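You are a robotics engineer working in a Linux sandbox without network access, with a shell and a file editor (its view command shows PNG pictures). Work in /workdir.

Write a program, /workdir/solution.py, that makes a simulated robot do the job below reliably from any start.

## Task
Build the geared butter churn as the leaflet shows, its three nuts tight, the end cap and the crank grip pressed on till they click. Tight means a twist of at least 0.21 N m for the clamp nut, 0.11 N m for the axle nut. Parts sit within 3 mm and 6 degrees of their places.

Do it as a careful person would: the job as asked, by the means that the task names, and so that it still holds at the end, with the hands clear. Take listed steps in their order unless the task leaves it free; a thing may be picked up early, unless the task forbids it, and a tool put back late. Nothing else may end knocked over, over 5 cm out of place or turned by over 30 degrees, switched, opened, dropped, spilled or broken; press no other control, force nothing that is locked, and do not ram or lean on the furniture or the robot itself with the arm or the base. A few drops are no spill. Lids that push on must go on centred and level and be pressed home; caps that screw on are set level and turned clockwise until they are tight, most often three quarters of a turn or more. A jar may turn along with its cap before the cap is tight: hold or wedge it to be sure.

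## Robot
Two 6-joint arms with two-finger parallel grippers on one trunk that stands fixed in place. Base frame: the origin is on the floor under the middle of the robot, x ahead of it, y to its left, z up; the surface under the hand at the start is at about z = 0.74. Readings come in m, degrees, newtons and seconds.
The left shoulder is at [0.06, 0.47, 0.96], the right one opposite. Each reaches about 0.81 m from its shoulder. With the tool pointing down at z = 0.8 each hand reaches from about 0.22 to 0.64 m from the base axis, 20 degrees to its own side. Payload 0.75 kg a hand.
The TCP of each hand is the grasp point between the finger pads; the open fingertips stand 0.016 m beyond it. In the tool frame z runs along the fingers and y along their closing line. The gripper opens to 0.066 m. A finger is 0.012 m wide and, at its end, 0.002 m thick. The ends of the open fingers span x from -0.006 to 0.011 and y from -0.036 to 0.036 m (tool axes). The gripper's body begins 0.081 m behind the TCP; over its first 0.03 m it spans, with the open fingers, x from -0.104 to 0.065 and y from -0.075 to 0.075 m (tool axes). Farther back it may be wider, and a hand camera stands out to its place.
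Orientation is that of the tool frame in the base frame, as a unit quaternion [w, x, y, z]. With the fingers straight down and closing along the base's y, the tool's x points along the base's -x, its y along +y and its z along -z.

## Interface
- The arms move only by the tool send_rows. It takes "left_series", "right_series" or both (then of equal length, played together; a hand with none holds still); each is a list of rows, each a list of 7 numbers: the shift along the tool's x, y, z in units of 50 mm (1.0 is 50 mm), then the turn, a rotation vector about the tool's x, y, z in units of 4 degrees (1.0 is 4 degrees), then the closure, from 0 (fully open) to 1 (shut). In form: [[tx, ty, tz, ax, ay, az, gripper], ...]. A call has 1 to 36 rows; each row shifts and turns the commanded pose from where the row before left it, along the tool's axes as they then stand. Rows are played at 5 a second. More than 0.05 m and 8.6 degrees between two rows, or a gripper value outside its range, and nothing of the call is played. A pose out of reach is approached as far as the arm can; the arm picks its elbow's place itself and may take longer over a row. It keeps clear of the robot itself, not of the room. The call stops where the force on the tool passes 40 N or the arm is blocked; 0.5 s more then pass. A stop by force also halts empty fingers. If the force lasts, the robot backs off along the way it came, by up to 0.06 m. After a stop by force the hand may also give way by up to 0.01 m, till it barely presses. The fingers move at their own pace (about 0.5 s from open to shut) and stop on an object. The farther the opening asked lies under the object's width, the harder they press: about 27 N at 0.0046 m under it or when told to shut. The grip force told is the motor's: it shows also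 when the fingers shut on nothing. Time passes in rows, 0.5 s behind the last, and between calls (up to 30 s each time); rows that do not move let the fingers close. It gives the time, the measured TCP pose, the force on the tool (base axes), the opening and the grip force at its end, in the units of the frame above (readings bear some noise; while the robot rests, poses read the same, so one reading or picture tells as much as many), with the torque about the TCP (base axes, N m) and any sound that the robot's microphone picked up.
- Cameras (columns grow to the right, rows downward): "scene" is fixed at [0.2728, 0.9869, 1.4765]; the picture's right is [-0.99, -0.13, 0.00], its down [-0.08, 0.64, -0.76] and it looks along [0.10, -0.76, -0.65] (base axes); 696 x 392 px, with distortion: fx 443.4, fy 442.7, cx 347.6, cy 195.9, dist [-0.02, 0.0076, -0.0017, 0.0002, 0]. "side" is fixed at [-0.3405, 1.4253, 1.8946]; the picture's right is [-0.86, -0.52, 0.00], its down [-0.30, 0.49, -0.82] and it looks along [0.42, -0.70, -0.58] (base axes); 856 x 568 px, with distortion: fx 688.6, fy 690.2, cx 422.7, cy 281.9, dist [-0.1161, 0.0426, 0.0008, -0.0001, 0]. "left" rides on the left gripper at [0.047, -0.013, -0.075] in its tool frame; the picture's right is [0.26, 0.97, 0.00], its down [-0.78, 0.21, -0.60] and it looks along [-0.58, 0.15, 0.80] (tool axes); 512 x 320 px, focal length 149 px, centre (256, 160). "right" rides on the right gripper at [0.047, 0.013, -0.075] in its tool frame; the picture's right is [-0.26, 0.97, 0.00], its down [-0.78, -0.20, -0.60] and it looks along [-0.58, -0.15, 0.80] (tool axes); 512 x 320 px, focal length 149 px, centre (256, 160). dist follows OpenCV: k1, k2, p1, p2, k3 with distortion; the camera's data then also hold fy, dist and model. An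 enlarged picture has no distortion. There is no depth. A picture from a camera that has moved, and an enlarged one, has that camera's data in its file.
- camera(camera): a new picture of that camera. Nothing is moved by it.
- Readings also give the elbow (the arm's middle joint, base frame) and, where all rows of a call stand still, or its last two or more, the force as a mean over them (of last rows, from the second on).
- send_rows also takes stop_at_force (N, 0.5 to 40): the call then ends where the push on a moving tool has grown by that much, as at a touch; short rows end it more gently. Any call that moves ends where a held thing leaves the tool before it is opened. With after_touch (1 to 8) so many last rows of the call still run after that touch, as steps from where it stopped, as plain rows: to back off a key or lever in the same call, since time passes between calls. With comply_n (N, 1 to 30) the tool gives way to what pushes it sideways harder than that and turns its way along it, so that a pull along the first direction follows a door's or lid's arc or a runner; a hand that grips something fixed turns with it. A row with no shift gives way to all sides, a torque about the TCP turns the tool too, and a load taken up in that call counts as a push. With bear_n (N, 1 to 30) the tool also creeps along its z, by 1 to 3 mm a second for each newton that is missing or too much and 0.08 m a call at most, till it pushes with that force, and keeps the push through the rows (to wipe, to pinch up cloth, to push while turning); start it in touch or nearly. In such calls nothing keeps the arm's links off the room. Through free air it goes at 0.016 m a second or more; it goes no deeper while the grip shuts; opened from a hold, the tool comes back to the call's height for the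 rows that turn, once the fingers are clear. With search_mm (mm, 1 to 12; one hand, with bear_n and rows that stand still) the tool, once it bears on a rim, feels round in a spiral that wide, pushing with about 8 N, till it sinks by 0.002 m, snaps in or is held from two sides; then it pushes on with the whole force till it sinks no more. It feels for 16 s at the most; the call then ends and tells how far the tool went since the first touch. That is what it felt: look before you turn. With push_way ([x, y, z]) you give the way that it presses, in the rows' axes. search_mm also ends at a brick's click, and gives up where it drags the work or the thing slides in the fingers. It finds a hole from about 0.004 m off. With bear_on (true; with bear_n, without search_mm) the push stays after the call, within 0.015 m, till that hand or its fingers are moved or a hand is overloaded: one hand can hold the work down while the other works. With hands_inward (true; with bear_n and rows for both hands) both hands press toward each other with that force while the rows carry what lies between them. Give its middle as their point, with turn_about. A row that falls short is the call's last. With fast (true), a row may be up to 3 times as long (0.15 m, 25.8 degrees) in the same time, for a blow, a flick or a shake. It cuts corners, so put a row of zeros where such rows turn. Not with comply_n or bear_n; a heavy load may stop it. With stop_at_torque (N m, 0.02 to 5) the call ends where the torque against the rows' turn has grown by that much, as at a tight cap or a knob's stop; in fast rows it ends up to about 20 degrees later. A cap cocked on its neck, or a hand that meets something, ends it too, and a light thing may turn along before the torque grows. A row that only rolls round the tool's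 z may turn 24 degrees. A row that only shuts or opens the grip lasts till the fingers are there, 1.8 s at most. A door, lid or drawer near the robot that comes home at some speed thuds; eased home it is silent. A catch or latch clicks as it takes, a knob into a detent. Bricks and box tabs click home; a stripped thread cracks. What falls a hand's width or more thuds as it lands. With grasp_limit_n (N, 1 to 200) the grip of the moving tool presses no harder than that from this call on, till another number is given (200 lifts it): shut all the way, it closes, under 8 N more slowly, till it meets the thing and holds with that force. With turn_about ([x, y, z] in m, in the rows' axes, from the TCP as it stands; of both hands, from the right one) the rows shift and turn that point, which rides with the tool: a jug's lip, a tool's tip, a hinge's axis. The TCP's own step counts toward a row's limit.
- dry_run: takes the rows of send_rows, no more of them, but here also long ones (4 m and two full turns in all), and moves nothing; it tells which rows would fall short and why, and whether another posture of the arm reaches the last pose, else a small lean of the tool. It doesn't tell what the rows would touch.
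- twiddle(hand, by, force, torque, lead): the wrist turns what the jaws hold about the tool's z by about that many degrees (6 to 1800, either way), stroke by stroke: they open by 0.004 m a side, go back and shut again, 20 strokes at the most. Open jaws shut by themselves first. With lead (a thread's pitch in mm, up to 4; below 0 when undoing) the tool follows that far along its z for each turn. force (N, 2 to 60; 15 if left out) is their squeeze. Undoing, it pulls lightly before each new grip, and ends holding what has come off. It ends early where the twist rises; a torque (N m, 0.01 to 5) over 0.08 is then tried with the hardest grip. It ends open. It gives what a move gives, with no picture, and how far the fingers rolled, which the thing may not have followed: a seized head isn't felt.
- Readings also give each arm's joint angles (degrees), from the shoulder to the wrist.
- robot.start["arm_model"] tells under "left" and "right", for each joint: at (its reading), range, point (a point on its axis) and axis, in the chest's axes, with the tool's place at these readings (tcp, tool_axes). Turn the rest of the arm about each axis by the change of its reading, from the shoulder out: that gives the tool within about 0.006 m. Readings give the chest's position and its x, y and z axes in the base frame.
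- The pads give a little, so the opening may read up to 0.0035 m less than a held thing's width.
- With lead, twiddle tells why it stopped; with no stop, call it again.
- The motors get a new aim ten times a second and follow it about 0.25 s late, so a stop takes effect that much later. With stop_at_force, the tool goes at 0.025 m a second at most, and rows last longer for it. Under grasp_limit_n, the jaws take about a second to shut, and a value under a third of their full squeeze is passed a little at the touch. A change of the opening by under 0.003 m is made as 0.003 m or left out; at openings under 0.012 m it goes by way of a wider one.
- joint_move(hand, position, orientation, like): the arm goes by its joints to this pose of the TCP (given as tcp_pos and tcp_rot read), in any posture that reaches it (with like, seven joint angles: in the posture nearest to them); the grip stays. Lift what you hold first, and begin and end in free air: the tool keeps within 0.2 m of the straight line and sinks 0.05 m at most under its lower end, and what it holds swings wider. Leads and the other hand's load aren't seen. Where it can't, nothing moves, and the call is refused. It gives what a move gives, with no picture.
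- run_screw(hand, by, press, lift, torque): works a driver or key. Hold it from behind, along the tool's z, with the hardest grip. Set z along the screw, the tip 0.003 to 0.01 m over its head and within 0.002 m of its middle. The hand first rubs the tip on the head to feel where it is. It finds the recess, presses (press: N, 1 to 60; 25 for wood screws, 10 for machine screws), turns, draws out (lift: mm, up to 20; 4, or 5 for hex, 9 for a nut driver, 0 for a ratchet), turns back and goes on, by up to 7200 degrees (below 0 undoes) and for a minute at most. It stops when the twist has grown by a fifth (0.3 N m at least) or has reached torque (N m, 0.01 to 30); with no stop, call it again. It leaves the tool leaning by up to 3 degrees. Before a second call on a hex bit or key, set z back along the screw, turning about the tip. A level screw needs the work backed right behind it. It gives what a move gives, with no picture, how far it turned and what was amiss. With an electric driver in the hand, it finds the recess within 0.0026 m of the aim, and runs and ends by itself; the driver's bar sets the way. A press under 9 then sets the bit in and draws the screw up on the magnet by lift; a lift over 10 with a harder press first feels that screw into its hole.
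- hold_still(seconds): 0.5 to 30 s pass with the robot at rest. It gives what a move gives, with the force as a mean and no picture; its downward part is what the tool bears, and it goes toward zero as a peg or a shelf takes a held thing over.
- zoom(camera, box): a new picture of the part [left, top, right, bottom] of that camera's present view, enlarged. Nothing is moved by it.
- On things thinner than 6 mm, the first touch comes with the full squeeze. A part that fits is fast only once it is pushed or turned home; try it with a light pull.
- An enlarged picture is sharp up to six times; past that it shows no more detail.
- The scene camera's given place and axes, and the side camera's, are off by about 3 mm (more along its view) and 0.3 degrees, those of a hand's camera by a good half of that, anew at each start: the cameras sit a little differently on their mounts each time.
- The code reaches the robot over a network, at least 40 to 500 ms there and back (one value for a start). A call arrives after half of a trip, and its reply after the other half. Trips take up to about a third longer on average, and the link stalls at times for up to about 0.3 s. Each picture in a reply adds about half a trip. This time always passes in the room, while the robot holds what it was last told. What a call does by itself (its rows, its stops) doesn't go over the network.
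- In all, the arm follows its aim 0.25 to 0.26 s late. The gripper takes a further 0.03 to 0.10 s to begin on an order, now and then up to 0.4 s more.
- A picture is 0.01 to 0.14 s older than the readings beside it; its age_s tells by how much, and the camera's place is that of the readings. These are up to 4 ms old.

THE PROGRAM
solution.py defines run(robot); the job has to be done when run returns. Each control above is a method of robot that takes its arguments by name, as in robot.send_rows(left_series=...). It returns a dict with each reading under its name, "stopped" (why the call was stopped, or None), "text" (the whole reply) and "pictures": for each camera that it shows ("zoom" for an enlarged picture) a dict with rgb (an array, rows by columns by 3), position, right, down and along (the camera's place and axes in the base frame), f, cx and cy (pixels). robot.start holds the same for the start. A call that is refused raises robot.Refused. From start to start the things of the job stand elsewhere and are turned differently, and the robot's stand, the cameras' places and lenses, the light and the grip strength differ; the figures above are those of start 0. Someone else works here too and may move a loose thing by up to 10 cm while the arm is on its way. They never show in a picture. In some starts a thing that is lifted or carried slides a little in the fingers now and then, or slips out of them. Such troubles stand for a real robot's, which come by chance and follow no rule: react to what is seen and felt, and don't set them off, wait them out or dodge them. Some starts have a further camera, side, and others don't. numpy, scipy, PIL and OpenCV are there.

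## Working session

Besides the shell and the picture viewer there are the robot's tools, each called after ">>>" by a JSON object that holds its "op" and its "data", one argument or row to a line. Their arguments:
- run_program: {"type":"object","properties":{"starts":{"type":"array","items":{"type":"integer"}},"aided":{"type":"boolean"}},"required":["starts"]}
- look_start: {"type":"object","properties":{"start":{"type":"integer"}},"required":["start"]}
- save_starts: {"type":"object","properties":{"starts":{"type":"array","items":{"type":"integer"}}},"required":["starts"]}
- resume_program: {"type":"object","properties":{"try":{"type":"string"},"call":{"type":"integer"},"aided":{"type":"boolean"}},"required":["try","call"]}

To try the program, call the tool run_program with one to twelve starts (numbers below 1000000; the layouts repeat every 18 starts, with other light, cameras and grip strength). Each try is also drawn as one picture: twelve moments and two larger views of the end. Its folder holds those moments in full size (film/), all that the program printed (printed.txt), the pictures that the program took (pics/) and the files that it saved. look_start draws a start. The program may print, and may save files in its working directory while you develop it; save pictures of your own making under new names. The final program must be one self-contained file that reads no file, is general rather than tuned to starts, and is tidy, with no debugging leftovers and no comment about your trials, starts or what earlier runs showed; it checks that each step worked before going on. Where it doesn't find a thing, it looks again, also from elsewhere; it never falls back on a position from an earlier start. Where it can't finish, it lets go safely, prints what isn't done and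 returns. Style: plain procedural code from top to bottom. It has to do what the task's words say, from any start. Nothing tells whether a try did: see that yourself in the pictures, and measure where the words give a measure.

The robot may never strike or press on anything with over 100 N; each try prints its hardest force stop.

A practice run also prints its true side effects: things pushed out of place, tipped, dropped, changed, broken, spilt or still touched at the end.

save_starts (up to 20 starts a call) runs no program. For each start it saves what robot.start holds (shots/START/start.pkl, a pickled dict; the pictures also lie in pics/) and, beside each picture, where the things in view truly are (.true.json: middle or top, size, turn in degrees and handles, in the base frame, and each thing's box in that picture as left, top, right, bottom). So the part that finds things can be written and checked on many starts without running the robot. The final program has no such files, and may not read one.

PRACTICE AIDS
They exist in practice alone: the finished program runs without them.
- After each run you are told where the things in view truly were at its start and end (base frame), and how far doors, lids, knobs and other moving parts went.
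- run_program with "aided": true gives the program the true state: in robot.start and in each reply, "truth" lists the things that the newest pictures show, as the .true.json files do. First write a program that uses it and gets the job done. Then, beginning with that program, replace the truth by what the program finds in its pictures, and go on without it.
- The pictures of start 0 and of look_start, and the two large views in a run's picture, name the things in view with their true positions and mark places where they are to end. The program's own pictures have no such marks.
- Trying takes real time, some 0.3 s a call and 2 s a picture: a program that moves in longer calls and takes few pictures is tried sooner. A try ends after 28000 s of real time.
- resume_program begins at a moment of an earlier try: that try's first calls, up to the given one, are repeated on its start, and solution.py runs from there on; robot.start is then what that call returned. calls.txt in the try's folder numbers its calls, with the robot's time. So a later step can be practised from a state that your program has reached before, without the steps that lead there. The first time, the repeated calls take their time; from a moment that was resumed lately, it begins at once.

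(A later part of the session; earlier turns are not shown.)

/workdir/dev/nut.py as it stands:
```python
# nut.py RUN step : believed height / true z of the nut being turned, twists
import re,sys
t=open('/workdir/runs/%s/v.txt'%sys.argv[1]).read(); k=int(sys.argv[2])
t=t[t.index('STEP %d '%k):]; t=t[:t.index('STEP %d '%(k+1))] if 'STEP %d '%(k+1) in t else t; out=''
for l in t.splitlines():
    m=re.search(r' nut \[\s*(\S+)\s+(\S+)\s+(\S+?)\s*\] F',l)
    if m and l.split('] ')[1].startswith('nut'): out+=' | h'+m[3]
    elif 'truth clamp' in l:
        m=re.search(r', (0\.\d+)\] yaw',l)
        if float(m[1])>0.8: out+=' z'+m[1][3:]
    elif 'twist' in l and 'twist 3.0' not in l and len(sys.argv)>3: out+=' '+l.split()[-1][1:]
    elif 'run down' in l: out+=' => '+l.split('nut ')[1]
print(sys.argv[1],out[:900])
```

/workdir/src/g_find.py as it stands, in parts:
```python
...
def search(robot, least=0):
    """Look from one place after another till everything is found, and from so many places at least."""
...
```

```bash
cd /workdir; for s in 58 59 60 61 62 63 64 65; do python3 dev/nut.py 039_start$s 5 | cut -c1-330; python3 dev/nut.py 039_start$s 6 | cut -c1-330; done
```

```text
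039_start58  z89 | h8.7 z89 | h7.8 z88 | h6.8 z87 | h5.8 z86 | h4.7 z85 | h3.7 z84 | h2.7 z83 => 1 2.6 idle 0.06
039_start58  z83 z89 | h9. z83 z89 | h8.1 z83 z88 | h7.3 z83 z87 | h6.4 z83 z86 | h5.3 z83 z85 | h4.3 z83 z84 | h3.2 z83 z83 | h2.2 z83 z82 => 2 1.9 idle 0.05
039_start59  z89 | h9.2 z89 | h8.6 z88 | h7.9 z87 | h7.1 z86 | h6.2 z85 | h5.2 z84 | h4.2 z83 | h3.2 z82 => 1 2.5 idle 0.08
039_start59  z81 z89 | h8.4 z81 z89 | h7.5 z81 z88 | h6.7 z81 z87 | h5.8 z81 z86 | h5.3 z81 z86 | h5.2 z81 z86 | h5.1 z81 z86 | h5. z81 z86 | h4.8 z81 z86 | h5.3 z81 z85 z81 z85 | h4.8 z81 z85 | h4.4 z81 z85 | h4.3 z81 z85 | h4.3 z81 z85 | h4.3 z81 z85 | h4.1 z81 z85 | h4.2 z81 z85 | h4.1 z81 z85 | h4.2 z81 z85 z81 z85 | h4.6 z8
039_start60  z89 | h8.7 z89 | h7.7 z88 | h6.8 z87 | h5.7 z86 | h4.7 z85 | h3.6 z84 => 1 2.6 idle 0.07
039_start60  z89 z83 | h8.6 z89 z83 | h7.7 z88 z83 | h6.7 z87 z83 | h5.6 z86 z83 | h4.6 z85 z83 | h3.5 z84 z83 | h2.4 z83 z83 | h1.4 z82 z83 => 2 1.2 idle 0.07
039_start61  z89 | h8.6 z89 | h7.9 z88 | h7. z87 | h6.1 z86 | h5. z85 | h4. z84 | h2.9 z83 => 1 2.6 idle 0.09
039_start61  z89 z83 | h8.4 z89 z83 | h7.7 z88 z83 | h6.9 z87 z83 | h6. z86 z83 | h5. z85 z83 | h3.9 z84 z83 | h2.9 z83 z83 | h1.9 z82 z83 => 2 1.7 idle 0.09
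039_start62  z89 | h8.8 z89 | h7.8 z88 | h6.9 z87 | h5.9 z86 | h4.9 z85 | h3.9 z84 | h2.8 z83 => 1 2.6 idle 0.07
039_start62  z89 z83 | h8.7 z89 z83 | h7.8 z88 z83 | h6.8 z87 z83 | h5.9 z86 z83 | h4.8 z85 z83 | h3.8 z84 z83 | h2.8 z83 z83 | h1.8 z82 z83 => 2 1.4 idle 0.10
039_start63  z89 | h8.6 z89 | h7.7 z88 | h6.7 z87 | h5.6 z86 | h4.7 z85 | h3.6 z84 | h2.8 z83 => 1 2.5 idle 0.11
039_start63  z83 z89 | h8.3 z83 z89 | h7.6 z83 z88 | h6.7 z83 z87 | h5.3 z83 z86 | h4.5 z83 z85 | h3.6 z83 z84 | h2.7 z83 z83 | h1.7 z83 z82 => 2 1.3 idle 0.09
039_start64  z89 | h8.7 z89 | h7.8 z88 | h6.9 z87 | h6. z86 | h4.8 z85 | h3.8 z84 | h2.7 z83 => 1 2.6 idle 0.08
039_start64  z83 z89 | h8.5 z83 z89 | h7.7 z83 z88 | h6.8 z83 z87 | h6. z83 z86 | h5.1 z83 z85 | h4.2 z83 z84 | h3. z83 z83 | h2. z83 z82 => 2 1.6 idle 0.08
039_start65  z89 | h8.9 z89 | h8. z88 | h7.2 z87 | h6.2 z86 | h5.2 z85 | h4.1 z84 | h3.1 z83 => 1 2.6 idle 0.08
039_start65  z82 z89 | h8.5 z82 z89 | h7.5 z82 z88 | h6.5 z82 z87 | h5.4 z82 z86 | h4.4 z82 z85 | h3.2 z82 z84 | h2.2 z82 z83 => 2 1.3 idle 0.09
```

```bash
cd /workdir; cat dev/harness.py | head -150; ls dev
```

```text
import pickle, os, sys, traceback
from PIL import Image as _I
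np.set_printoptions(suppress=True,linewidth=220,precision=2)
U6=np.array([1e3,1e3,1e3,57.3,57.3,57.3]); _N={'churn stand':'stand','churn jar':'jar','churn paddle':'paddle','shaft bush':'bush'}
DEV={'calls':0,'pic':0,'truth':{},'t0':time.time(),'clock':0,'verbose':1}
def truth_poses(truth):
    out={}; k=0
    for t in truth or []:
        n=_N.get(t['name'],t['name'])
        if n=='clamp nut': k+=1; n+=' %d'%k
        c=np.array(t['centre']); R=about_z(t['yaw'])
        if n=='crank grip' and t['tilt']>45: R=R@about_y(-87); c=c-R[:,2]*0.024
        else: c[2]=t['foot_top_z'][0]
        if n=='gear plate': c-=R[:,1]*0.009
        out[n]=frame(R,c)
    return out
def vlog(*a):
    with open('v.txt','a') as f: print('[%d %.0fs]'%(DEV['calls'],DEV['clock']),*a,file=f)
def log(*a): print('[%d %.0fs]'%(DEV['calls'],DEV['clock']),*a,flush=True); vlog(*a)
class Rec:
    def __init__(s,r): s.r=r; s.start=r.start; s.Refused=r.Refused; DEV['truth']=r.start.get('truth')
    def __getattr__(s,k):
        f=getattr(s.r,k)
        def g(**kw):
            r=f(**kw); DEV['calls']+=1; DEV['clock']=r.get('clock',DEV['clock'])
            if 'left_ft_force' in r:
                DEV['last']=r
                if k=='send_rows' and not r['stopped'] and DEV.get('loads'):
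                    h='left' if 'left_series' in kw else 'right'
                    open('loads.txt','a').write(' '.join('%.4f'%v for v in np.r_[DEV['calls'],h=='left',ARM[h]['aim'],angles(inverse(ARM[h]['shoulder'])@read_pose(r,h)),r[h+'_ft_force'],r[h+'_torque']])+'\n')
            if r.get('truth'): DEV['truth']=r['truth']
            odd={a:str(b)[:75] for a,b in r.items() if not a.startswith(('left','right','chest','stopped ')) and a not in('clock','text','pictures','truth','stops so far') and b}
            if odd: (vlog if 'torque grew' in str(odd) else log)(k,odd)
            return r
        return g
def show(name,pics,found):
    DEV['pic']+=1; p=pics[0]; im=np.clip(p['rgb']*1.25,0,255).astype(np.uint8)
    for m in found['views'][:1]:
        uv,_=on_picture(m,found['pose'])
        for (u,v),w in zip(np.round(uv).astype(int),m['weight']):
            if 0<=v<im.shape[0] and 0<=u<im.shape[1]: im[v,u]=(0,255,255) if w>0.6 else (255,0,255)
    s='%d %s %.2f'%(DEV['pic'],name,found['match']); cv2.putText(im,s,(3,14),0,0.5,(0,0,0),3); cv2.putText(im,s,(3,14),0,0.5,(255,255,255),1)
    _I.fromarray(im).save('o%03d.jpg'%DEV['pic'],quality=92)
    if DEV.get('keep',0)>1 or found['match']<0.45: pickle.dump(dict(name=name,pics=[{k:v for k,v in q.items() if k!='slopes'} for q in pics],state=state(),pose=found['pose']),open('o%03d.pkl'%DEV['pic'],'wb'))
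def state(): return pickle.loads(pickle.dumps(dict(PARENT=PARENT,POSE=POSE,ARM=ARM,LOST=LOST,CLICKED=CLICKED,TABLE_TOP=TABLE_TOP,DOUBT=DOUBT.copy(),step=DEV.get('step'))))
def restore(s):
    for k in ('PARENT','POSE','ARM','LOST','CLICKED'): globals()[k].clear(); globals()[k].update(s[k])
    DOUBT[:]=s['DOUBT']; DEV['step']=s.get('step')
    TABLE_TOP.update(s.get('TABLE_TOP') or {'edge':min(carry(world(p),CLOUDS[kind(p)])[:,0].min() for p in PARTS)-0.015})
def checkpoint(tag,quiet=False):
    s=state(); s['calls']=DEV['calls']; s['LENS']={k:dict(v,slopes={},rgb=v['rgb'].shape) for k,v in LENS.items()}; os.makedirs('cp',exist_ok=True); pickle.dump(s,open('cp/%s.pkl'%tag,'wb'))
    if not quiet: log('CHECKPOINT',tag)
def _saving(f):
    def g(*a,**k):
        if DEV.get('keep'): checkpoint(DEV['calls'],True)
        return f(*a,**k)
    return g
travel=_saving(travel); set_opening=_saving(set_opening)
def resume(f):
    s=pickle.load(open(f,'rb')); restore(s); LENS.update({k:dict(v,rgb=np.zeros(v['rgb'],np.uint8) if isinstance(v['rgb'],tuple) else v['rgb']) for k,v in s['LENS'].items()}); DEV['calls']=s['calls']
_examine=examine
def examine(name,pics,extra=0.0):
    T=world(name); f=_examine(name,pics,extra)
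    if np.ndim(extra):
        if f['match']>DEV['worth']+0.04: vlog('    wide m%.2f'%f['match'],(gap(T,f['pose'])*U6).round(1))
        return f
    DEV['worth']=f['worth']; show(name,pics,f)
    (log if DEV['verbose'] else vlog)(' o%d'%DEV['pic'],pics[0]['camera'],name,'m%.2f'%f['match'],'n%d'%f['seen'],'z%.1f'%(pics[0]['f']/LENS[pics[0]['camera']]['f']),'d',(gap(T,f['pose'])*U6).round(1),'s%.0f'%((f['match']-f['worth'])/0.004))
    return f
def tell(*names):
    for t in DEV['truth'] or []:
        n=_N.get(t['name'],t['name'])
        if n in names: vlog('  truth',n,t['centre'],'yaw',t['yaw'],'tilt',t['tilt'],t['foot_top_z'])
def force(hand):
    r=DEV['last']; return 'F%s T%s w%.1f g%.0f'%(r[hand+'_ft_force'],r[hand+'_torque'],r[hand+'_gripper_width']*1e3,r[hand+'_gripper_force'])
__pycache__
build.py
fake.py
harness.py
jj.py
kin1.py
kin2.py
kin3.py
kin4.py
layouts.py
lib0.py
lint.py
mk.sh
nut.py
ov.py
p.sh
plot.py
sf.py
shapefit.py
t_cp.py
t_easel.py
t_edge.py
t_ekf.py
t_fit.py
t_hints.py
t_mc.py
t_pin.py
t_pin_data.py
t_plan.py
tc.sh
vt.py
x1.py
x2.py
x3.py
x4.py
x5.py
x6.py
x7.py
x8.py
x9.py
xbase.py
```

```bash
cd /workdir; for s in runs/038_start* runs/039_start*; do echo -n "$(basename $s): "; awk '/STEP 7 /,/STEP 9 /' $s/log.txt | grep -a "seated\|run down\|tight" | sed 's/.*\] \(seated\|run down\|tight\)/\1/; s/deg err.*//; s/  */ /g; s/clamp nut //' | head -8 | tr '\n' '|' | cut -c1-230; echo; done; grep -n "SEATS" -A16 src/h_plan.py | head -50; cat dev/xbase.py | head -120
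```

```text
038_start46: run down 1 1.2 idle 0.08|seated 1 [-0.5 -0.1 1.2] 0.2 deg err [-9. -2. -1.] yaw 89/33 tilt 0/0|run down 2 1.5 idle 0.09|seated 2 [-0.3 0. 1.5] 0.4 deg err [-10. -2. -1.] yaw -68/83 tilt 0/0|

038_start47: run down 1 1.0 idle 0.07|seated 1 [-0. 0. 1.] 0.1 deg err [ 3. -3. -1.] yaw 50/114 tilt 0/0|run down 2 1.0 idle 0.06|seated 2 [-0. -0.2 1. ] 0.4 deg err [ 1. -4. -1.] yaw 72/24 tilt 0/0|

038_start48: run down 1 1.3 idle 0.07|seated 1 [ 0.1 -0.1 1.3] 0.2 deg err [-5. 10. -1.] yaw 7/-133 tilt 0/0|run down 2 1.6 idle 0.07|seated 2 [-0. -0. 1.5] 0.3 deg err [-5. 10. -1.] yaw -9/-36 tilt 0/0|

038_start49: run down 1 1.4 idle 0.09|seated 1 [ 0.3 -0.4 1.5] 0.3 deg err [ 2. -3. -1.] yaw 6/-69 tilt 0/0|run down 2 1.7 idle 0.09|seated 2 [ 0.3 -0. 1.7] 0.4 deg err [ 2. -2. -1.] yaw -75/-129 tilt 0/0|

038_start50: run down 1 1.4 idle 0.09|seated 1 [-0.4 -0.2 1.6] 0.2 deg err [ 5. 4. -1.] yaw 58/116 tilt 0/0|run down 2 1.3 idle 0.09|seated 2 [-0.4 -0.4 1.3] 0.4 deg err [ 5. 4. -1.] yaw 33/-37 tilt 0/0|

038_start51: run down 1 1.9 idle 0.10|seated 1 [-0.5 -0.5 1.9] 0.3 deg err [-2. 5. -0.] yaw 43/171 tilt 0/0|run down 2 1.7 idle 0.07|seated 2 [-0.4 -0. 1.6] 0.4 deg err [-1. 4. -1.] yaw 60/-44 tilt 0/0|

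038_start52: run down 1 1.6 idle 0.07|seated 1 [-0.4 -0.2 1.5] 0.1 deg err [-1. 2. -1.] yaw 39/167 tilt 0/0|run down 2 1.5 idle 0.07|seated 2 [-0.7 -0. 1.3] 0.3 deg err [ 0. 2. -1.] yaw 1/104 tilt 0/0|

038_start53: run down 1 1.9 idle 0.07|seated 1 [-0.2 -0.4 1.7] 0.2 deg err [ 9. -13. -0.] yaw 110/-15 tilt 0/0|run down 2 1.3 idle 0.06|seated 2 [-0.4 -0.3 1.4] 0.3 deg err [ 11. -13. -1.] yaw 30/178 tilt 0/0|

038_start54: run down 1 2.6 idle 0.10|seated 1 [1.1 0. 2.3] 0.4 deg err [-6. 4. 0.] yaw 35/-9 tilt 0/0|run down 2 2.2 idle 0.08|seated 2 [ 0.4 -0.2 2. ] 0.5 deg err [-6. 4. -0.] yaw 36/64 tilt 1/0|

038_start55: run down 1 1.6 idle 0.09|seated 1 [0.1 0.1 1.7] 0.7 deg err [ 3. 5. -0.] yaw 25/162 tilt 1/0|run down 2 1.8 idle 0.08|seated 2 [0.3 0.6 1.9] 0.2 deg err [ 4. 6. -0.] yaw 25/-20 tilt 0/0|

038_start56: run down 1 1.8 idle 0.06|seated 1 [-0.5 0. 1.7] 0.1 deg err [-2. 2. -0.] yaw -34/-58 tilt 0/0|run down 2 1.8 idle 0.08|seated 2 [-0.5 -0.1 1.6] 0.2 deg err [-2. 1. -1.] yaw -17/157 tilt 0/0|

038_start57: run down 1 1.8 idle 0.09|seated 1 [-0.6 0.2 1.7] 0.1 deg err [ 7. -9. -0.] yaw 8/-95 tilt 0/0|run down 2 1.5 idle 0.10|seated 2 [-1.1 0.1 1.5] 0.3 deg err [ 7. -9. -1.] yaw -9/-134 tilt 0/0|

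039_start58: run down 1 2.9 idle 0.06|seated 1 [-0.6 -0.2 2.4] 0.2 deg err [ -1. -12. 0.] yaw 143/-166 tilt 0/0|run down 2 2.0 idle 0.06|seated 2 [-0.9 -0. 2. ] 0.4 deg err [ -1. -12. -0.] yaw 19/-102 tilt 0/0|

039_start59: run down 1 1.1 idle 0.08|seated 1 [ 1.1 -0.4 1.2] 0.2 deg err [ 2. -17. -1.] yaw 62/174 tilt 0/0|run down 2 2.7 idle 0.08|seated 2 [0.7 2.5 3.1] 0.3 deg err [ 2. -16. -2.] yaw 55/47 tilt 0/0|seated 2 [-2.2 -4.3 4.3] 1.1 deg err [ 

039_start60: run down 1 1.1 idle 0.09|seated 1 [-0. 0.2 1.2] 0.5 deg err [ 5. 3. -1.] yaw 27/-35 tilt 1/0|run down 2 1.1 idle 0.07|seated 2 [0.2 0. 1. ] 0.2 deg err [ 4. 3. -1.] yaw 86/149 tilt 0/0|

039_start61: run down 1 1.7 idle 0.08|seated 1 [-0.5 -0.4 1.7] 0.1 deg err [ 5. -7. -0.] yaw 41/-92 tilt 0/0|run down 2 1.5 idle 0.07|seated 2 [-0.5 0.6 1.4] 0.3 deg err [ 4. -8. -1.] yaw -63/112 tilt 0/0|

039_start62: run down 1 1.8 idle 0.08|seated 1 [-0.3 -0.3 1.6] 0.2 deg err [-1. -7. -1.] yaw 46/-111 tilt 0/0|run down 2 1.4 idle 0.08|seated 2 [-0.4 0. 1.4] 0.4 deg err [-2. -8. -1.] yaw -19/-122 tilt 0/0|

039_start63: run down 1 1.7 idle 0.10|seated 1 [-0.2 0.2 1.6] 0.4 deg err [ 2. -7. -1.] yaw 39/-115 tilt 0/0|run down 2 1.6 idle 0.10|seated 2 [-0.5 -0. 1.5] 0.6 deg err [ 1. -7. -1.] yaw 81/-94 tilt 1/0|

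039_start64: run down 1 1.5 idle 0.08|seated 1 [-0.4 0.1 1.4] 0.1 deg err [-1. 3. -1.] yaw -51/127 tilt 0/0|run down 2 2.0 idle 0.08|seated 2 [-0.6 0.1 1.8] 0.4 deg err [-0. 3. -0.] yaw 69/-47 tilt 0/0|

039_start65: run down 1 1.3 idle 0.07|seated 1 [-0.3 -0.1 1.4] 0.1 deg err [-3. 1. -1.] yaw 67/17 tilt 0/0|run down 2 0.9 idle 0.09|seated 2 [-0.2 -0.3 0.9] 0.2 deg err [-2. 1. -1.] yaw 24/94 tilt 0/0|

039_start66: run down 1 1.6 idle 0.07|seated 1 [-0. 0.3 1.7] 0.4 deg err [-2. 9. -1.] yaw 47/-147 tilt 0/0|run down 2 2.5 idle 0.08|seated 2 [-0.2 -0.6 2.4] 0.5 deg err [-1. 8. 0.] yaw 25/24 tilt 0/0|

039_start67: run down 1 2.0 idle 0.08|seated 1 [ 0.5 -0.2 1.8] 0.3 deg err [-1. -5. -0.] yaw -130/-63 tilt 0/0|run down 2 1.7 idle 0.10|seated 2 [0.4 0. 1.8] 0.3 deg err [-1. -5. -1.] yaw 9/-178 tilt 0/0|

039_start68: run down 1 1.6 idle 0.09|seated 1 [-0.2 -0. 1.6] 0.2 deg err [-1. 9. -1.] yaw 40/-30 tilt 0/0|run down 2 1.7 idle 0.08|seated 2 [-0.5 -0. 1.5] 0.6 deg err [-2. 9. -1.] yaw 39/80 tilt 1/0|

039_start69: run down 1 1.6 idle 0.09|seated 1 [ 0.4 -0.5 1.5] 0.3 deg err [ 1. -1. -1.] yaw 20/148 tilt 0/0|run down 2 1.6 idle 0.07|seated 2 [0.3 0.2 1.6] 0.0 deg err [-1. -1. -1.] yaw 59/-21 tilt 0/0|

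115:SEATS = {
116-    "jar": ("stand", (0, 0, 14), 12, 12, 0),
117-    "paddle": ("jar", (0, 0, 6), 105, 40, 0),
118-    "seal ring": ("jar", (0, 0, 102), 55, 8, 0),
119-    "gear plate": ("stand", (0, 0, 121), 50, 19, 0),
120-    "clamp nut 1": ("stand", (ROD, 0, 134), 13, 13, 8),
121-    "clamp nut 2": ("stand", (-ROD, 0, 134), 13, 13, 8),
122-    "bush": ("gear plate", (0, 0, 6.6), 43, 43, 0),
123-    "small gear": ("paddle", (0, 0, 124), 27, 27, 0),
124-    "end cap": ("paddle", (0, 0, 144), 7, 7, 1.5),
125-    "large gear": ("gear plate", (0, AXLE, 23), 40, 40, 0),
126-    "axle nut": ("gear plate", (0, AXLE, 51.3), 11.7, 11.7, 7),
127-    "crank grip": ("large gear", (0, CRANK, 8), 38, 18, 1.5),
128-}
129-SEAT_TURNS = {"gear plate": (0, 180), "small gear": (0, 90, 180, 270)}
130-
131-
--
133:    return standing(*np.array(SEATS[part][1]) * MM, yaw)
134-
135-
136-def later_trouble(part, pose):
137-    """How hard this pose of a part makes it to fit the ones that follow."""
138-    if part == "gear plate":
139-        return max(stretch("left", carry(pose, (0, AXLE * MM, 0))) - 0.48, 0) / 0.02
140-    if part == "large gear":
141-        pin = carry(pose, (0, CRANK * MM, 0))
142-        near = norm((pin - world("paddle")[:3, 3])[:2])
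143-        return max(stretch("left", pin) - 0.5, 0) / 0.02 + max(0.07 - near, 0) / 0.01
144-    return 0
145-
146-
147-def plan_mount(part, most_tilt=90):
148-    """The cheapest (cost, hold, yaw on the seat) for the left hand to take the part and fit it, or None."""
149-    if not upright(part):
--
151:    parent, here, cloud = world(SEATS[part][0]), world(part), obstacles([part])
152-    home = (parent @ seat_of(part, 0))[:3, 3]
153-    above = cloud[(cloud[:, 2] > home[2] + (HOLDS[kind(part)][0] + 3) * MM) & (np.hypot(*(cloud - home)[:, :2].T) > 0.01)]
154-    seats = [(yaw, parent @ seat_of(part, yaw)) for yaw in SEAT_TURNS.get(part, range(0, 360, 20))]
155-
156-    def fitting(hold):
157:        options = [(strain(joints_for("left", raised(seat @ hold, SEATS[part][2] * MM))) + later_trouble(part, seat), yaw, seat @ hold)
158-                   for yaw, seat in seats]
159-        return cheapest(options, lambda o: tightness("left", o[2], (HOLDS[kind(part)][1] + 10) * MM, above)) or (np.inf,)
160-
161-    options = [(cost + strain(joints_for("left", here @ hold)), hold) for cost, tilt, hold in holds_on(part)
162-               if abs(tilt) <= most_tilt * ("nut" not in part)]
163-    best = cheapest(options, lambda o: tightness("left", here @ o[1], open_for(part), cloud) + fitting(o[1])[0])
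164-    return best and best + (fitting(best[1])[1],)
def spy(name,after=None):
    f=globals()[name]
    def g(*a,**k):
        r=f(*a,**k); after(r,*a); return r
    globals()[name]=g
def tl(T): return angle_between(T[:3,2],-UP)*(1 if T[2,0]<0.01 else -1)
def verr(part):
    L=[t for t in DEV['truth'] or [] if _N.get(t['name'],t['name'])==kind(part)]
    if not L: return ''
    T=world(part); c=carry(T,(0,9*MM*(part=='gear plate'),HEIGHT[kind(part)]/2)); t=min(L,key=lambda t:norm(c-t['centre']))
    return 'err %s yaw %.0f/%.0f tilt %.0f/%.0f'%(((c-t['centre'])*1e3).round(),heading(T[:3,0]),t['yaw'],angle_between(T[:3,2],UP),t['tilt'])
spy('lower',lambda r,robot,part,seat,top: log('lower',part,'from %.1f'%top,(gap(world(SEATS[part][0])@seat,world(part))*U6).round(1),force('left')))
spy('wriggle',lambda r,robot,part,seat,f: vlog('  wriggle %d sank %.1f'%(f,r),off_seat(part).round(1),force('left')))
spy('bear',lambda r,robot,poses,point,f: len(poses)<3 and log('  bear %d z %.1f'%(f,world('left')[2,3]*1e3),force('left')))
spy('take',lambda r,robot,hand,part,hold: log('took',hand,part,'tilt %.0f'%tl(world(hand)),'in hand',(gap(inverse(hold),POSE[part])*U6).round(1),'w%.1f'%(ARM[hand]['opening']*1e3)))
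spy('set_down',lambda r,robot,hand,part,place: log('set down',part,(gap(place,world(part))*U6).round(1),(world(part)[:2,3]*1e3).round(),verr(part)))
spy('drag',lambda r,robot,rod,way,track,tool: log('dragged',way,'%d mm'%(15*len(track)-15),(gap(track[-1],world('stand'))*U6).round(1),(world('stand')[:2,3]*1e3).round(),verr('stand')))
spy('inspect',lambda r,robot,part: (log('seated',part,off_seat(part).round(1),'%.1f deg'%angle_between(POSE[part][:3,2],UP),part in LOST and 'LOST' or '',verr(part)),tell(kind(part))))
spy('run_down',lambda r,robot,part,h,idle: log('run down',part,'%.1f'%height_over(part),'idle %.2f'%idle))
spy('grip_nut',lambda r,robot,part,*a: (vlog('nut',off_seat(part).round(1),force('left')),tell(kind(part))))
spy('twist_reading',lambda r,robot,d: (d<8 and d!=3 and print('%.0f'%(100*r),end=' '),vlog('   twist %.1f %.2f'%(d,r))))
spy('identify',lambda r,robot,camera,part,point: vlog('identify',camera,part,(point[:2]*1e3).round(),r and verr(part),DEV['fits']) or DEV.update(fits=''))
spy('search',lambda r,robot,*a: a and [vlog(' at',p,(world(p)[:2,3]*1e3).round(),verr(p)) for p in PARTS] and log('surveyed',[p for p in LOST]))
spy('scan',lambda r,robot,camera: log('scan',camera,'missing',missing()))
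DEV['fits']=''
for _k,(_f,_t) in list(TELLTALES.items()): TELLTALES[_k]=((lambda f,k:lambda pic:(lambda s:(vlog('tell_apart',k,pic['camera'],'%.2f'%s[0],int(np.argmax(s)),np.sort(s)[-3:].round(2)),s)[1])(f(pic)))(_f,_k),_t)
_fit=fit
def fit(shape,pose,pics,*a,**k):
    f=_fit(shape,pose,pics,*a,**k)
    if sys._getframe(1).f_code.co_name in('identify','<listcomp>'):
        DEV['fits']+=' %.0f'%(100*f['match'])
        if f['match']>0.4: show('id',pics,f)
    return f
_persevere=persevere
def persevere(robot,step,*a):
    names=[s[1:] for s in STEPS]
    if (step,)+a in names: DEV['step']=names.index((step,)+a); checkpoint('step%d'%DEV['step'],True); log('STEP',DEV['step'],*a,'real %.0f'%(time.time()-DEV['t0']))
    return _persevere(robot,step,*a)
_recover=recover
def recover(robot): checkpoint('rec%d'%DEV['calls'],True); log('RECOVER'); _recover(robot)
_run=run
def go(robot,f=None,last=99,mend=False):
    out=sys.stdout; sys.stdout=open('log.txt','w')
    try: go2(robot,f,last,mend)
    finally:
        sys.stdout.close(); sys.stdout=out; seen={}
        for l in open('log.txt'):
            if l.startswith(('Setback','Not done')) or 'thud' in l or 'crack' in l: l=l.strip().replace('Setback: ','')[:70]; seen[l]=seen.get(l,0)+1
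        print('real %.0f; '%(time.time()-DEV['t0'])+'; '.join('%dx %s'%(n,l) for l,n in list(seen.items())[:9]))
def go2(robot,f,last,mend):
    robot=Rec(robot); DEV['verbose']=0; DEV['keep']=1
    if f is None and last==99: return _run(robot)
    if f: resume(f)
    else: begin(robot.start); persevere(robot,survey); DEV['step']=0
    if mend: recover(robot)
    for s in STEPS[DEV['step']:last+1]:
        if not persevere(robot,*s[1:]): break
    if last>=14: withdraw(robot)
```

```bash
cd /workdir; grep -ah "run down axle" runs/038_start*/log.txt runs/039_start*/log.txt | awk '{printf "%s ", $7}'; echo; grep -ah "seated axle" runs/038_start*/log.txt runs/039_start*/log.txt | sed 's/.*nut \[//; s/\].*//' | awk '{printf "%s ", $3}'; echo; grep -ah "lower clamp" runs/038_start*/log.txt runs/039_start*/log.txt | sed 's/.*13.0 \[//; s/\].*//' | awk '{printf "%s ", $3}'; echo
cat > /tmp/fm.py <<'E'
import re,glob
for d in sorted(glob.glob('/workdir/runs/03[89]_start*')):
    t=open(d+'/v.txt',errors='ignore').read().splitlines(); h=None; out=[]; idle=[]; step=0
    for l in t:
        m=re.search(r'STEP (\d+)',l)
        if m: step=int(m[1])
        m=re.search(r'\] nut \[\s*(\S+)\s+(\S+)\s+(\S+?)\s*\] F',l)
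        if m: h=float(m[3])
        m=re.search(r'twist (\S+) (\S+)',l)
        if m:
            a,r=float(m[1]),float(m[2])
            if a==3.0: idle=(idle+[r])[-8:]
            elif a>=23:
                h-=a/360*1.25
                if r>sum(idle)/8+0.1 and (h>3.0 or step==13 and h>1.5): out.append('s%d h%.1f %.2f'%(step,h,r-sum(idle)/8))
    print(d[-7:],len(out),out[:6])
E
python3 /tmp/fm.py; grep -n "134\|clamp nut" src/*.py | grep -v j_mount | cut -c1-170
```

```text
1.4 1.5 1.2 1.3 1.6 1.5 1.4 1.6 1.5 1.5 1.3 1.4 1.5 1.1 1.6 1.3 1.6 1.3 1.5 1.5 1.2 1.6 1.4 
7. 1.3 7. 1.3 6.9 1.2 7. 1.2 7. 1.5 7. 1.5 6.9 1.2 6.8 1.6 6.9 1.5 7.2 1.4 6.9 1.2 7.1 1.3 7.1 1.5 6.9 1. 7. 1.6 7. 1.2 7. 1.6 7.1 1.1 7.1 1.4 7.2 1.4 7.1 1.4 7. 1.5 7.1 1.3 
7.5 8.8 8. 7.9 9.3 8.4 8.7 9.2 7.8 7.5 7.9 8.4 8.5 12.5   14.  8.3 8.8 8.7 9. 8.5 8.2 8.4 8.4 8.1 8.3 12.1  8.4 6.6 8.6 8.2 8.2 8.1 8.4 8.4 8.4 8.1 8.4 8.5 8.9 8.4 8.8 8.9 8.8 10.7  7.9 8.6 8.5 8.5 
start46 0 []
start47 0 []
start48 0 []
start49 0 []
start50 0 []
start51 1 ['s13 h1.5 0.22']
start52 1 ['s5 h8.1 0.11']
start53 0 []
start54 1 ['s13 h1.5 0.17']
start55 0 []
start56 0 []
start57 0 []
start58 0 []
start59 24 ['s6 h5.7 0.12', 's6 h5.2 0.17', 's6 h5.0 0.19', 's6 h4.9 0.20', 's6 h4.4 0.26', 's6 h4.1 0.17']
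start60 0 []
start61 0 []
start62 0 []
start63 0 []
start64 0 []
start65 1 ['s13 h1.5 0.21']
start66 0 []
start67 0 []
start68 0 []
start69 0 []
src/b_shapes.py:145:    "clamp nut": knob(13.7, 8, 4, 4.2, BRASS),
src/d_belief.py:43:PARTS = ("stand", "jar", "paddle", "seal ring", "gear plate", "clamp nut 1", "clamp nut 2", "bush", "small gear",
src/f_look.py:6:LEAST_MATCH = {"jar": 0.22, "gear plate": 0.35, "small gear": 0.33, "clamp nut": 0.38, "axle nut": 0.38}
src/g_find.py:17:    "clamp nut": (BRASS, 11, 0, 14),
src/g_find.py:191:    points = np.stack([210 * u, 75 * v - 18, 131 * v + 134], -1).reshape(-1, 3) * MM
src/h_plan.py:12:    "clamp nut": (4.5, 27.4, ANY_TURN),
src/h_plan.py:120:    "clamp nut 1": ("stand", (ROD, 0, 134), 13, 13, 8),
src/h_plan.py:121:    "clamp nut 2": ("stand", (-ROD, 0, 134), 13, 13, 8),
src/k_main.py:11:    ("the first clamp nut on its rod", start_nut, "clamp nut 1", 2.5),
src/k_main.py:12:    ("the second clamp nut on its rod", start_nut, "clamp nut 2", 1.2),
src/k_main.py:13:    ("the first clamp nut tight", tighten, "clamp nut 1"),
src/k_main.py:14:    ("the second clamp nut tight", tighten, "clamp nut 2"),
```

```bash
cd /workdir; awk '/STEP 6 /{f=1} f{print; n++} n>330{exit}' runs/039_start59/v.txt | grep -av "twist 3.0\|truth" | sed 's/  */ /g' | awk '/\[5[0-6][0-9] /' | cut -c1-150 | head -70; cat src/i_handle.py
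```

```text
[500 671s] twist 93.0 0.16
[501 672s] twist 93.0 0.19
[504 677s] o131 left clamp nut 2 m0.56 n1925 z5.1 d [ 1.1 -0.6 0.2 0.2 -0. -0.1] s2
[506 680s] nut [0.1 0.3 5.8] F[3.0, -1.7, 0.3] T[-0.08, 0.14, 0.1] w27.2 g13
[507 682s] twist 93.0 0.10
[508 683s] twist 93.0 0.24
[511 688s] o132 left clamp nut 2 m0.57 n1924 z5.1 d [ 0.7 -0.4 0.5 0.1 -0. -0.2] s1
[513 691s] nut [0.2 0.3 5.3] F[-0.8, 0.8, 3.3] T[0.08, 0.08, -0.02] w26.3 g13
[514 693s] twist 93.0 0.26
[517 696s] o133 left clamp nut 2 m0.56 n1949 z5.0 d [ 0.7 -0.5 0.6 0.1 -0. -0.4] s1
[519 699s] nut [0.2 0.4 5.2] F[-1.0, 0.5, -0.6] T[0.05, -0.07, 0.05] w27.4 g13
[520 701s] twist 93.0 0.27
[523 704s] o134 left clamp nut 2 m0.56 n1946 z5.0 d [ 0.5 -0.2 0.4 0.1 -0.1 -0.1] s1
[525 707s] nut [0.2 0.4 5.1] F[6.5, -0.8, 3.0] T[0.06, 0.17, 0.02] w26.8 g13
[526 710s] twist 93.0 0.11
[529 712s] o135 left clamp nut 2 m0.57 n1926 z5.0 d [ 0.3 -0. 0.8 0.1 0. -0.1] s1
[531 716s] nut [0.2 0.4 5. ] F[-1.3, 1.4, -0.4] T[0.05, -0.11, 0.03] w27.2 g12
[532 718s] twist 93.0 0.14
[533 719s] twist 93.0 0.33
[536 723s] o136 left clamp nut 2 m0.56 n1961 z5.1 d [ 0.8 -0.1 1. 0.1 0.1 -0.6] s1
[538 726s] nut [0.2 0.5 4.8] F[-0.4, 0.2, -0.5] T[0.1, -0.14, 0.11] w27.0 g13
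[539 728s] twist 93.0 0.11
[540 730s] twist 93.0 0.06
[543 734s] o137 left clamp nut 2 m0.34 n1427 z5.4 d [0.3 3.1 4.1 0.2 0. 0.3] s19
[543 734s] wide m0.59 [-1.3 4.8 1.5 -0.1 0.3 -0.3]
[549 742s] nut [-3.1 -0.1 5.3] F[6.6, -10.9, 5.7] T[-0.06, -0.15, -0.2] w21.4 g12
[550 745s] send_rows {'stopped': 'stopped in row 4 (left hand): the held thing left the tool; the commanded p'}
[550 745s] RECOVER
[557 757s] o138 left clamp nut 2 m0.11 n1382 z4.7 d [ 0.8 0.7 -1. 0. -0. 0. ] s1
[557 757s] wide m0.56 [-5.7 17.7 0.1 -0. 0. -1.9]
[559 759s] o139 left clamp nut 2 m0.59 n1441 z4.3 d [-0.1 -0.5 -0.4 0.1 0.1 0.6] s2
[565 767s] o140 left clamp nut 2 m0.48 n1514 z4.2 d [ 0.4 -1.3 -3.2 -1.1 0.8 0.1] s17
[565 767s] wide m0.58 [ 2.1 -1. -5.2 -0.2 -1.7 -1.3]
[565 767s] took left clamp nut 2 tilt -3 in hand [-4.6 -0.3 2.3 -0.6 -2.2 1.1] w25.9
[566 769s] send_rows {'stopped': 'stopped in row 3 (left hand): the held thing left the tool; the commanded p'}
[566 769s] RECOVER


# ---------------------------------------------------------------- taking and setting down

ON_TABLE = spread_of(3, 0.05, 3, 0.1)
NUDGED = spread_of(6, 0.05, 8, 0.1)
GRIPPED = np.diag(np.r_[np.array([0.7, 1.0, 0.7]) * MM, np.radians([1.5, 1.5, 3])] ** 2)
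SLID = np.diag(np.r_[np.array([3, 1, 4]) * MM, np.radians([4, 7, 4])] ** 2)


def hand_over(name, parent, spread):
    """The thing stays where it is, but rides with another parent from now on."""
    H = np.kron(np.eye(2), world(parent)[:3, :3].T) @ sway_between(name, parent)
    pose, rows = inverse(world(parent)) @ world(name), H @ DOUBT
    put(name, parent, pose, 0)
    DOUBT[SLOT[name]] = rows
    DOUBT[:, SLOT[name]] = rows.T
    DOUBT[SLOT[name], SLOT[name]] = rows @ H.T + spread


def expect(robot, hand, part, jump, complaint):
    """Look at the part where it should be. If it isn't there, it counts as lost."""
    if not look(robot, hand, part, jump):
        forget(part)
        raise Setback(f"the {part} {complaint}")


def gripping(hand, part):
    return ARM[hand]["opening"] > min(0.5 * HOLDS[kind(part)][1], 6) * MM


def see_held(robot, hand, part):
    """See how the part lies in the fingers. Says whether it is seen there."""
    if not gripping(hand, part):
        raise Setback(f"the {part} isn't in the fingers")
    return look(robot, hand, part, SLID) or look(robot, hand, part, 4 * SLID)


def expect_held(robot, hand, part):
    if not see_held(robot, hand, part):
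        raise Setback(f"the {part} isn't in the fingers as it should be")


def lift(robot, hand, height):
    move(robot, hand, line(hand, world(hand), raised(world(hand), height), 0.01))


def take(robot, hand, part, hold):
    """Pick the part up with the tool at this pose in its axes."""
    make_way(robot, hand)
    set_opening(robot, hand, FULL_OPENING if RADIUS[kind(part)] < 0.04 else 0.045, grasp_limit_n=200)
    travel(robot, hand, raised(world(part) @ hold, HOVER))
    planned = world(part)
    expect(robot, hand, part, NUDGED, "isn't where it was")
    if part in TELLTALES:
        tell_apart(part, picture_of(robot, hand, part))
    change = gap(planned, world(part))
    if norm(change[:3]) > 0.02 or np.degrees(norm(change[3:])) > 20:
        raise Setback(f"the {part} lies otherwise than it seemed")
    settle(robot, hand, raised(world(part) @ hold, 0.024), 2.5 * MM)
    expect(robot, hand, part, NUDGED, "isn't where it was")
    set_opening(robot, hand, open_for(part))
    settle(robot, hand, raised(world(part) @ hold, 0.008), 1.0 * MM)
    settle(robot, hand, world(part) @ hold, 0.8 * MM)
    if norm(gap(world(hand), world(part) @ hold)[:3]) > 0.008:
        raise Setback(f"the fingers don't get to the {part}")
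    set_opening(robot, hand, 0)
    hand_over(part, hand, GRIPPED)
    lift(robot, hand, 0.02)
    expect_held(robot, hand, part)


def tool_for(part, pose):
    return pose @ inverse(POSE[part])


def release(robot, hand, height=0.03):
    set_opening(robot, hand, ARM[hand]["opening"] + 0.012)
    play(robot, hand, line(hand, world(hand), raised(world(hand), height), 0.008), False)


def set_down(robot, hand, part, place):
    """Rest the held part on the table at this pose."""
    travel(robot, hand, tool_for(part, raised(place, 0.02)))
    see_held(robot, hand, part)
    settle(robot, hand, tool_for(part, raised(place, 0.006)), 3 * MM)
    for depth in np.arange(0.002, 0.03, 0.003):
        goal = tool_for(part, raised(place, -depth))
        play(robot, hand, line(hand, world(hand), goal, 0.004)[-1:], False)
        if world(hand)[2, 3] - goal[2, 3] > 0.0035:
            break
    there = world(part)
    play(robot, hand, [ARM[hand]["joints"]], False)
    release(robot, hand, 0.03 + max(HEIGHT[kind(part)] - HOLDS[kind(part)][0] * MM - 0.015, 0))
    there = frame(swing(there[:3, 2], place[:3, 2]) @ there[:3, :3], there[:3, 3])
    put(part, None, on_table(part, there), ON_TABLE if upright(part) else spread_of(4, 3, 5, 1))
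    expect(robot, hand, part, NUDGED, "isn't where it was set down")


def relocate(robot, part, reserved=()):
    """Move the part to a better place on the table, off the reserved outlines. Says whether there is a way to."""
    plan = plan_move(part, reserved)
    if PARENT[part] is None and (not plan or plan[0] > 4.5):
        outline, blockers = plan_clearing(part, reserved, plan[0] if plan else np.inf)
        if any([relocate(robot, other, reserved + (outline,)) for other in blockers]):
            plan = plan_move(part, reserved)
    if plan:
        _, hand, hold, place = plan
        if PARENT[part] != hand:
            take(robot, hand, part, hold)
        set_down(robot, hand, part, place)
    return bool(plan)


# ---------------------------------------------------------------- bringing the stand within reach

def drag(robot, rod, way, track, tool):
    """Grip a rod and pull the stand along its track. The command leads the hand by what the load needs."""
    hand, hold = "left", inverse(track[0]) @ tool
    make_way(robot, hand)
    set_opening(robot, hand, 0.045, grasp_limit_n=200)
    travel(robot, hand, raised(world("stand") @ hold, 0.11))
    expect(robot, hand, "stand", NUDGED, "isn't where it was")
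    if norm(gap(track[0], world("stand"))[:3]) > 0.02:
        raise Setback("the stand has been moved")
    for height in (0.07, 0.025, 0):
        settle(robot, hand, raised(world("stand") @ hold, height), 2 * MM)
        look(robot, hand, "stand")
    set_opening(robot, hand, 0)
    if ARM[hand]["opening"] < 0.004:
        release(robot, hand, 0.11)
        raise Setback("the fingers missed the stand's rod")
    start, first, lead = world(hand), world("stand"), np.zeros(6)
    along, distance = about_z(way)[:, 0], norm(rods_of(track[-1])[rod] - rods_of(track[0])[rod])
    for _ in range(int(distance / 0.006) + 12):
        done = (world(hand) - start)[:3, 3] @ along
        if done > distance - 0.004 or ARM[hand]["opening"] < 0.004:
            break
        goal = within_reach(hand, shift(*along * min(done + 0.014, distance)) @ start)
        if play(robot, hand, [goal + lead], False)["stopped"]:
            break
        lead = np.clip(lead + 0.5 * (goal - ARM[hand]["joints"]), -12, 12)
    play(robot, hand, [ARM[hand]["joints"]], False)
    moved = (world(hand) - start)[:3, 3]
    put("stand", None, trailed(first, rod, heading(moved), norm(moved[:2])), spread_of(6, 0.05, 6, 0.1))
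    set_opening(robot, hand, 0.045)
    play(robot, hand, line(hand, world(hand), raised(world(hand), 0.12), 0.012), False)
    expect(robot, hand, "stand", spread_of(15, 0.05, 12, 0.1), "isn't where it was pulled to")


def bring_stand(robot):
    """Clear the stand's way and pull it to where the left hand reaches both rods from straight above."""
    for _ in range(4):
        plan = plan_drag()
        if plan is None:
            raise Setback("the stand can't be brought within reach")
        _, rod, way, track, blockers, tool = plan
        for part in blockers + [part for part in hemmed_in(track[-1]) if part not in blockers]:
            relocate(robot, part, tuple(carry(pose, CHURN) for pose in track))
        if tool is None:
            return
        if not in_the_way(track, rod):
            drag(robot, rod, way, track, tool)
    raise Setback("the stand hasn't come within reach")
```

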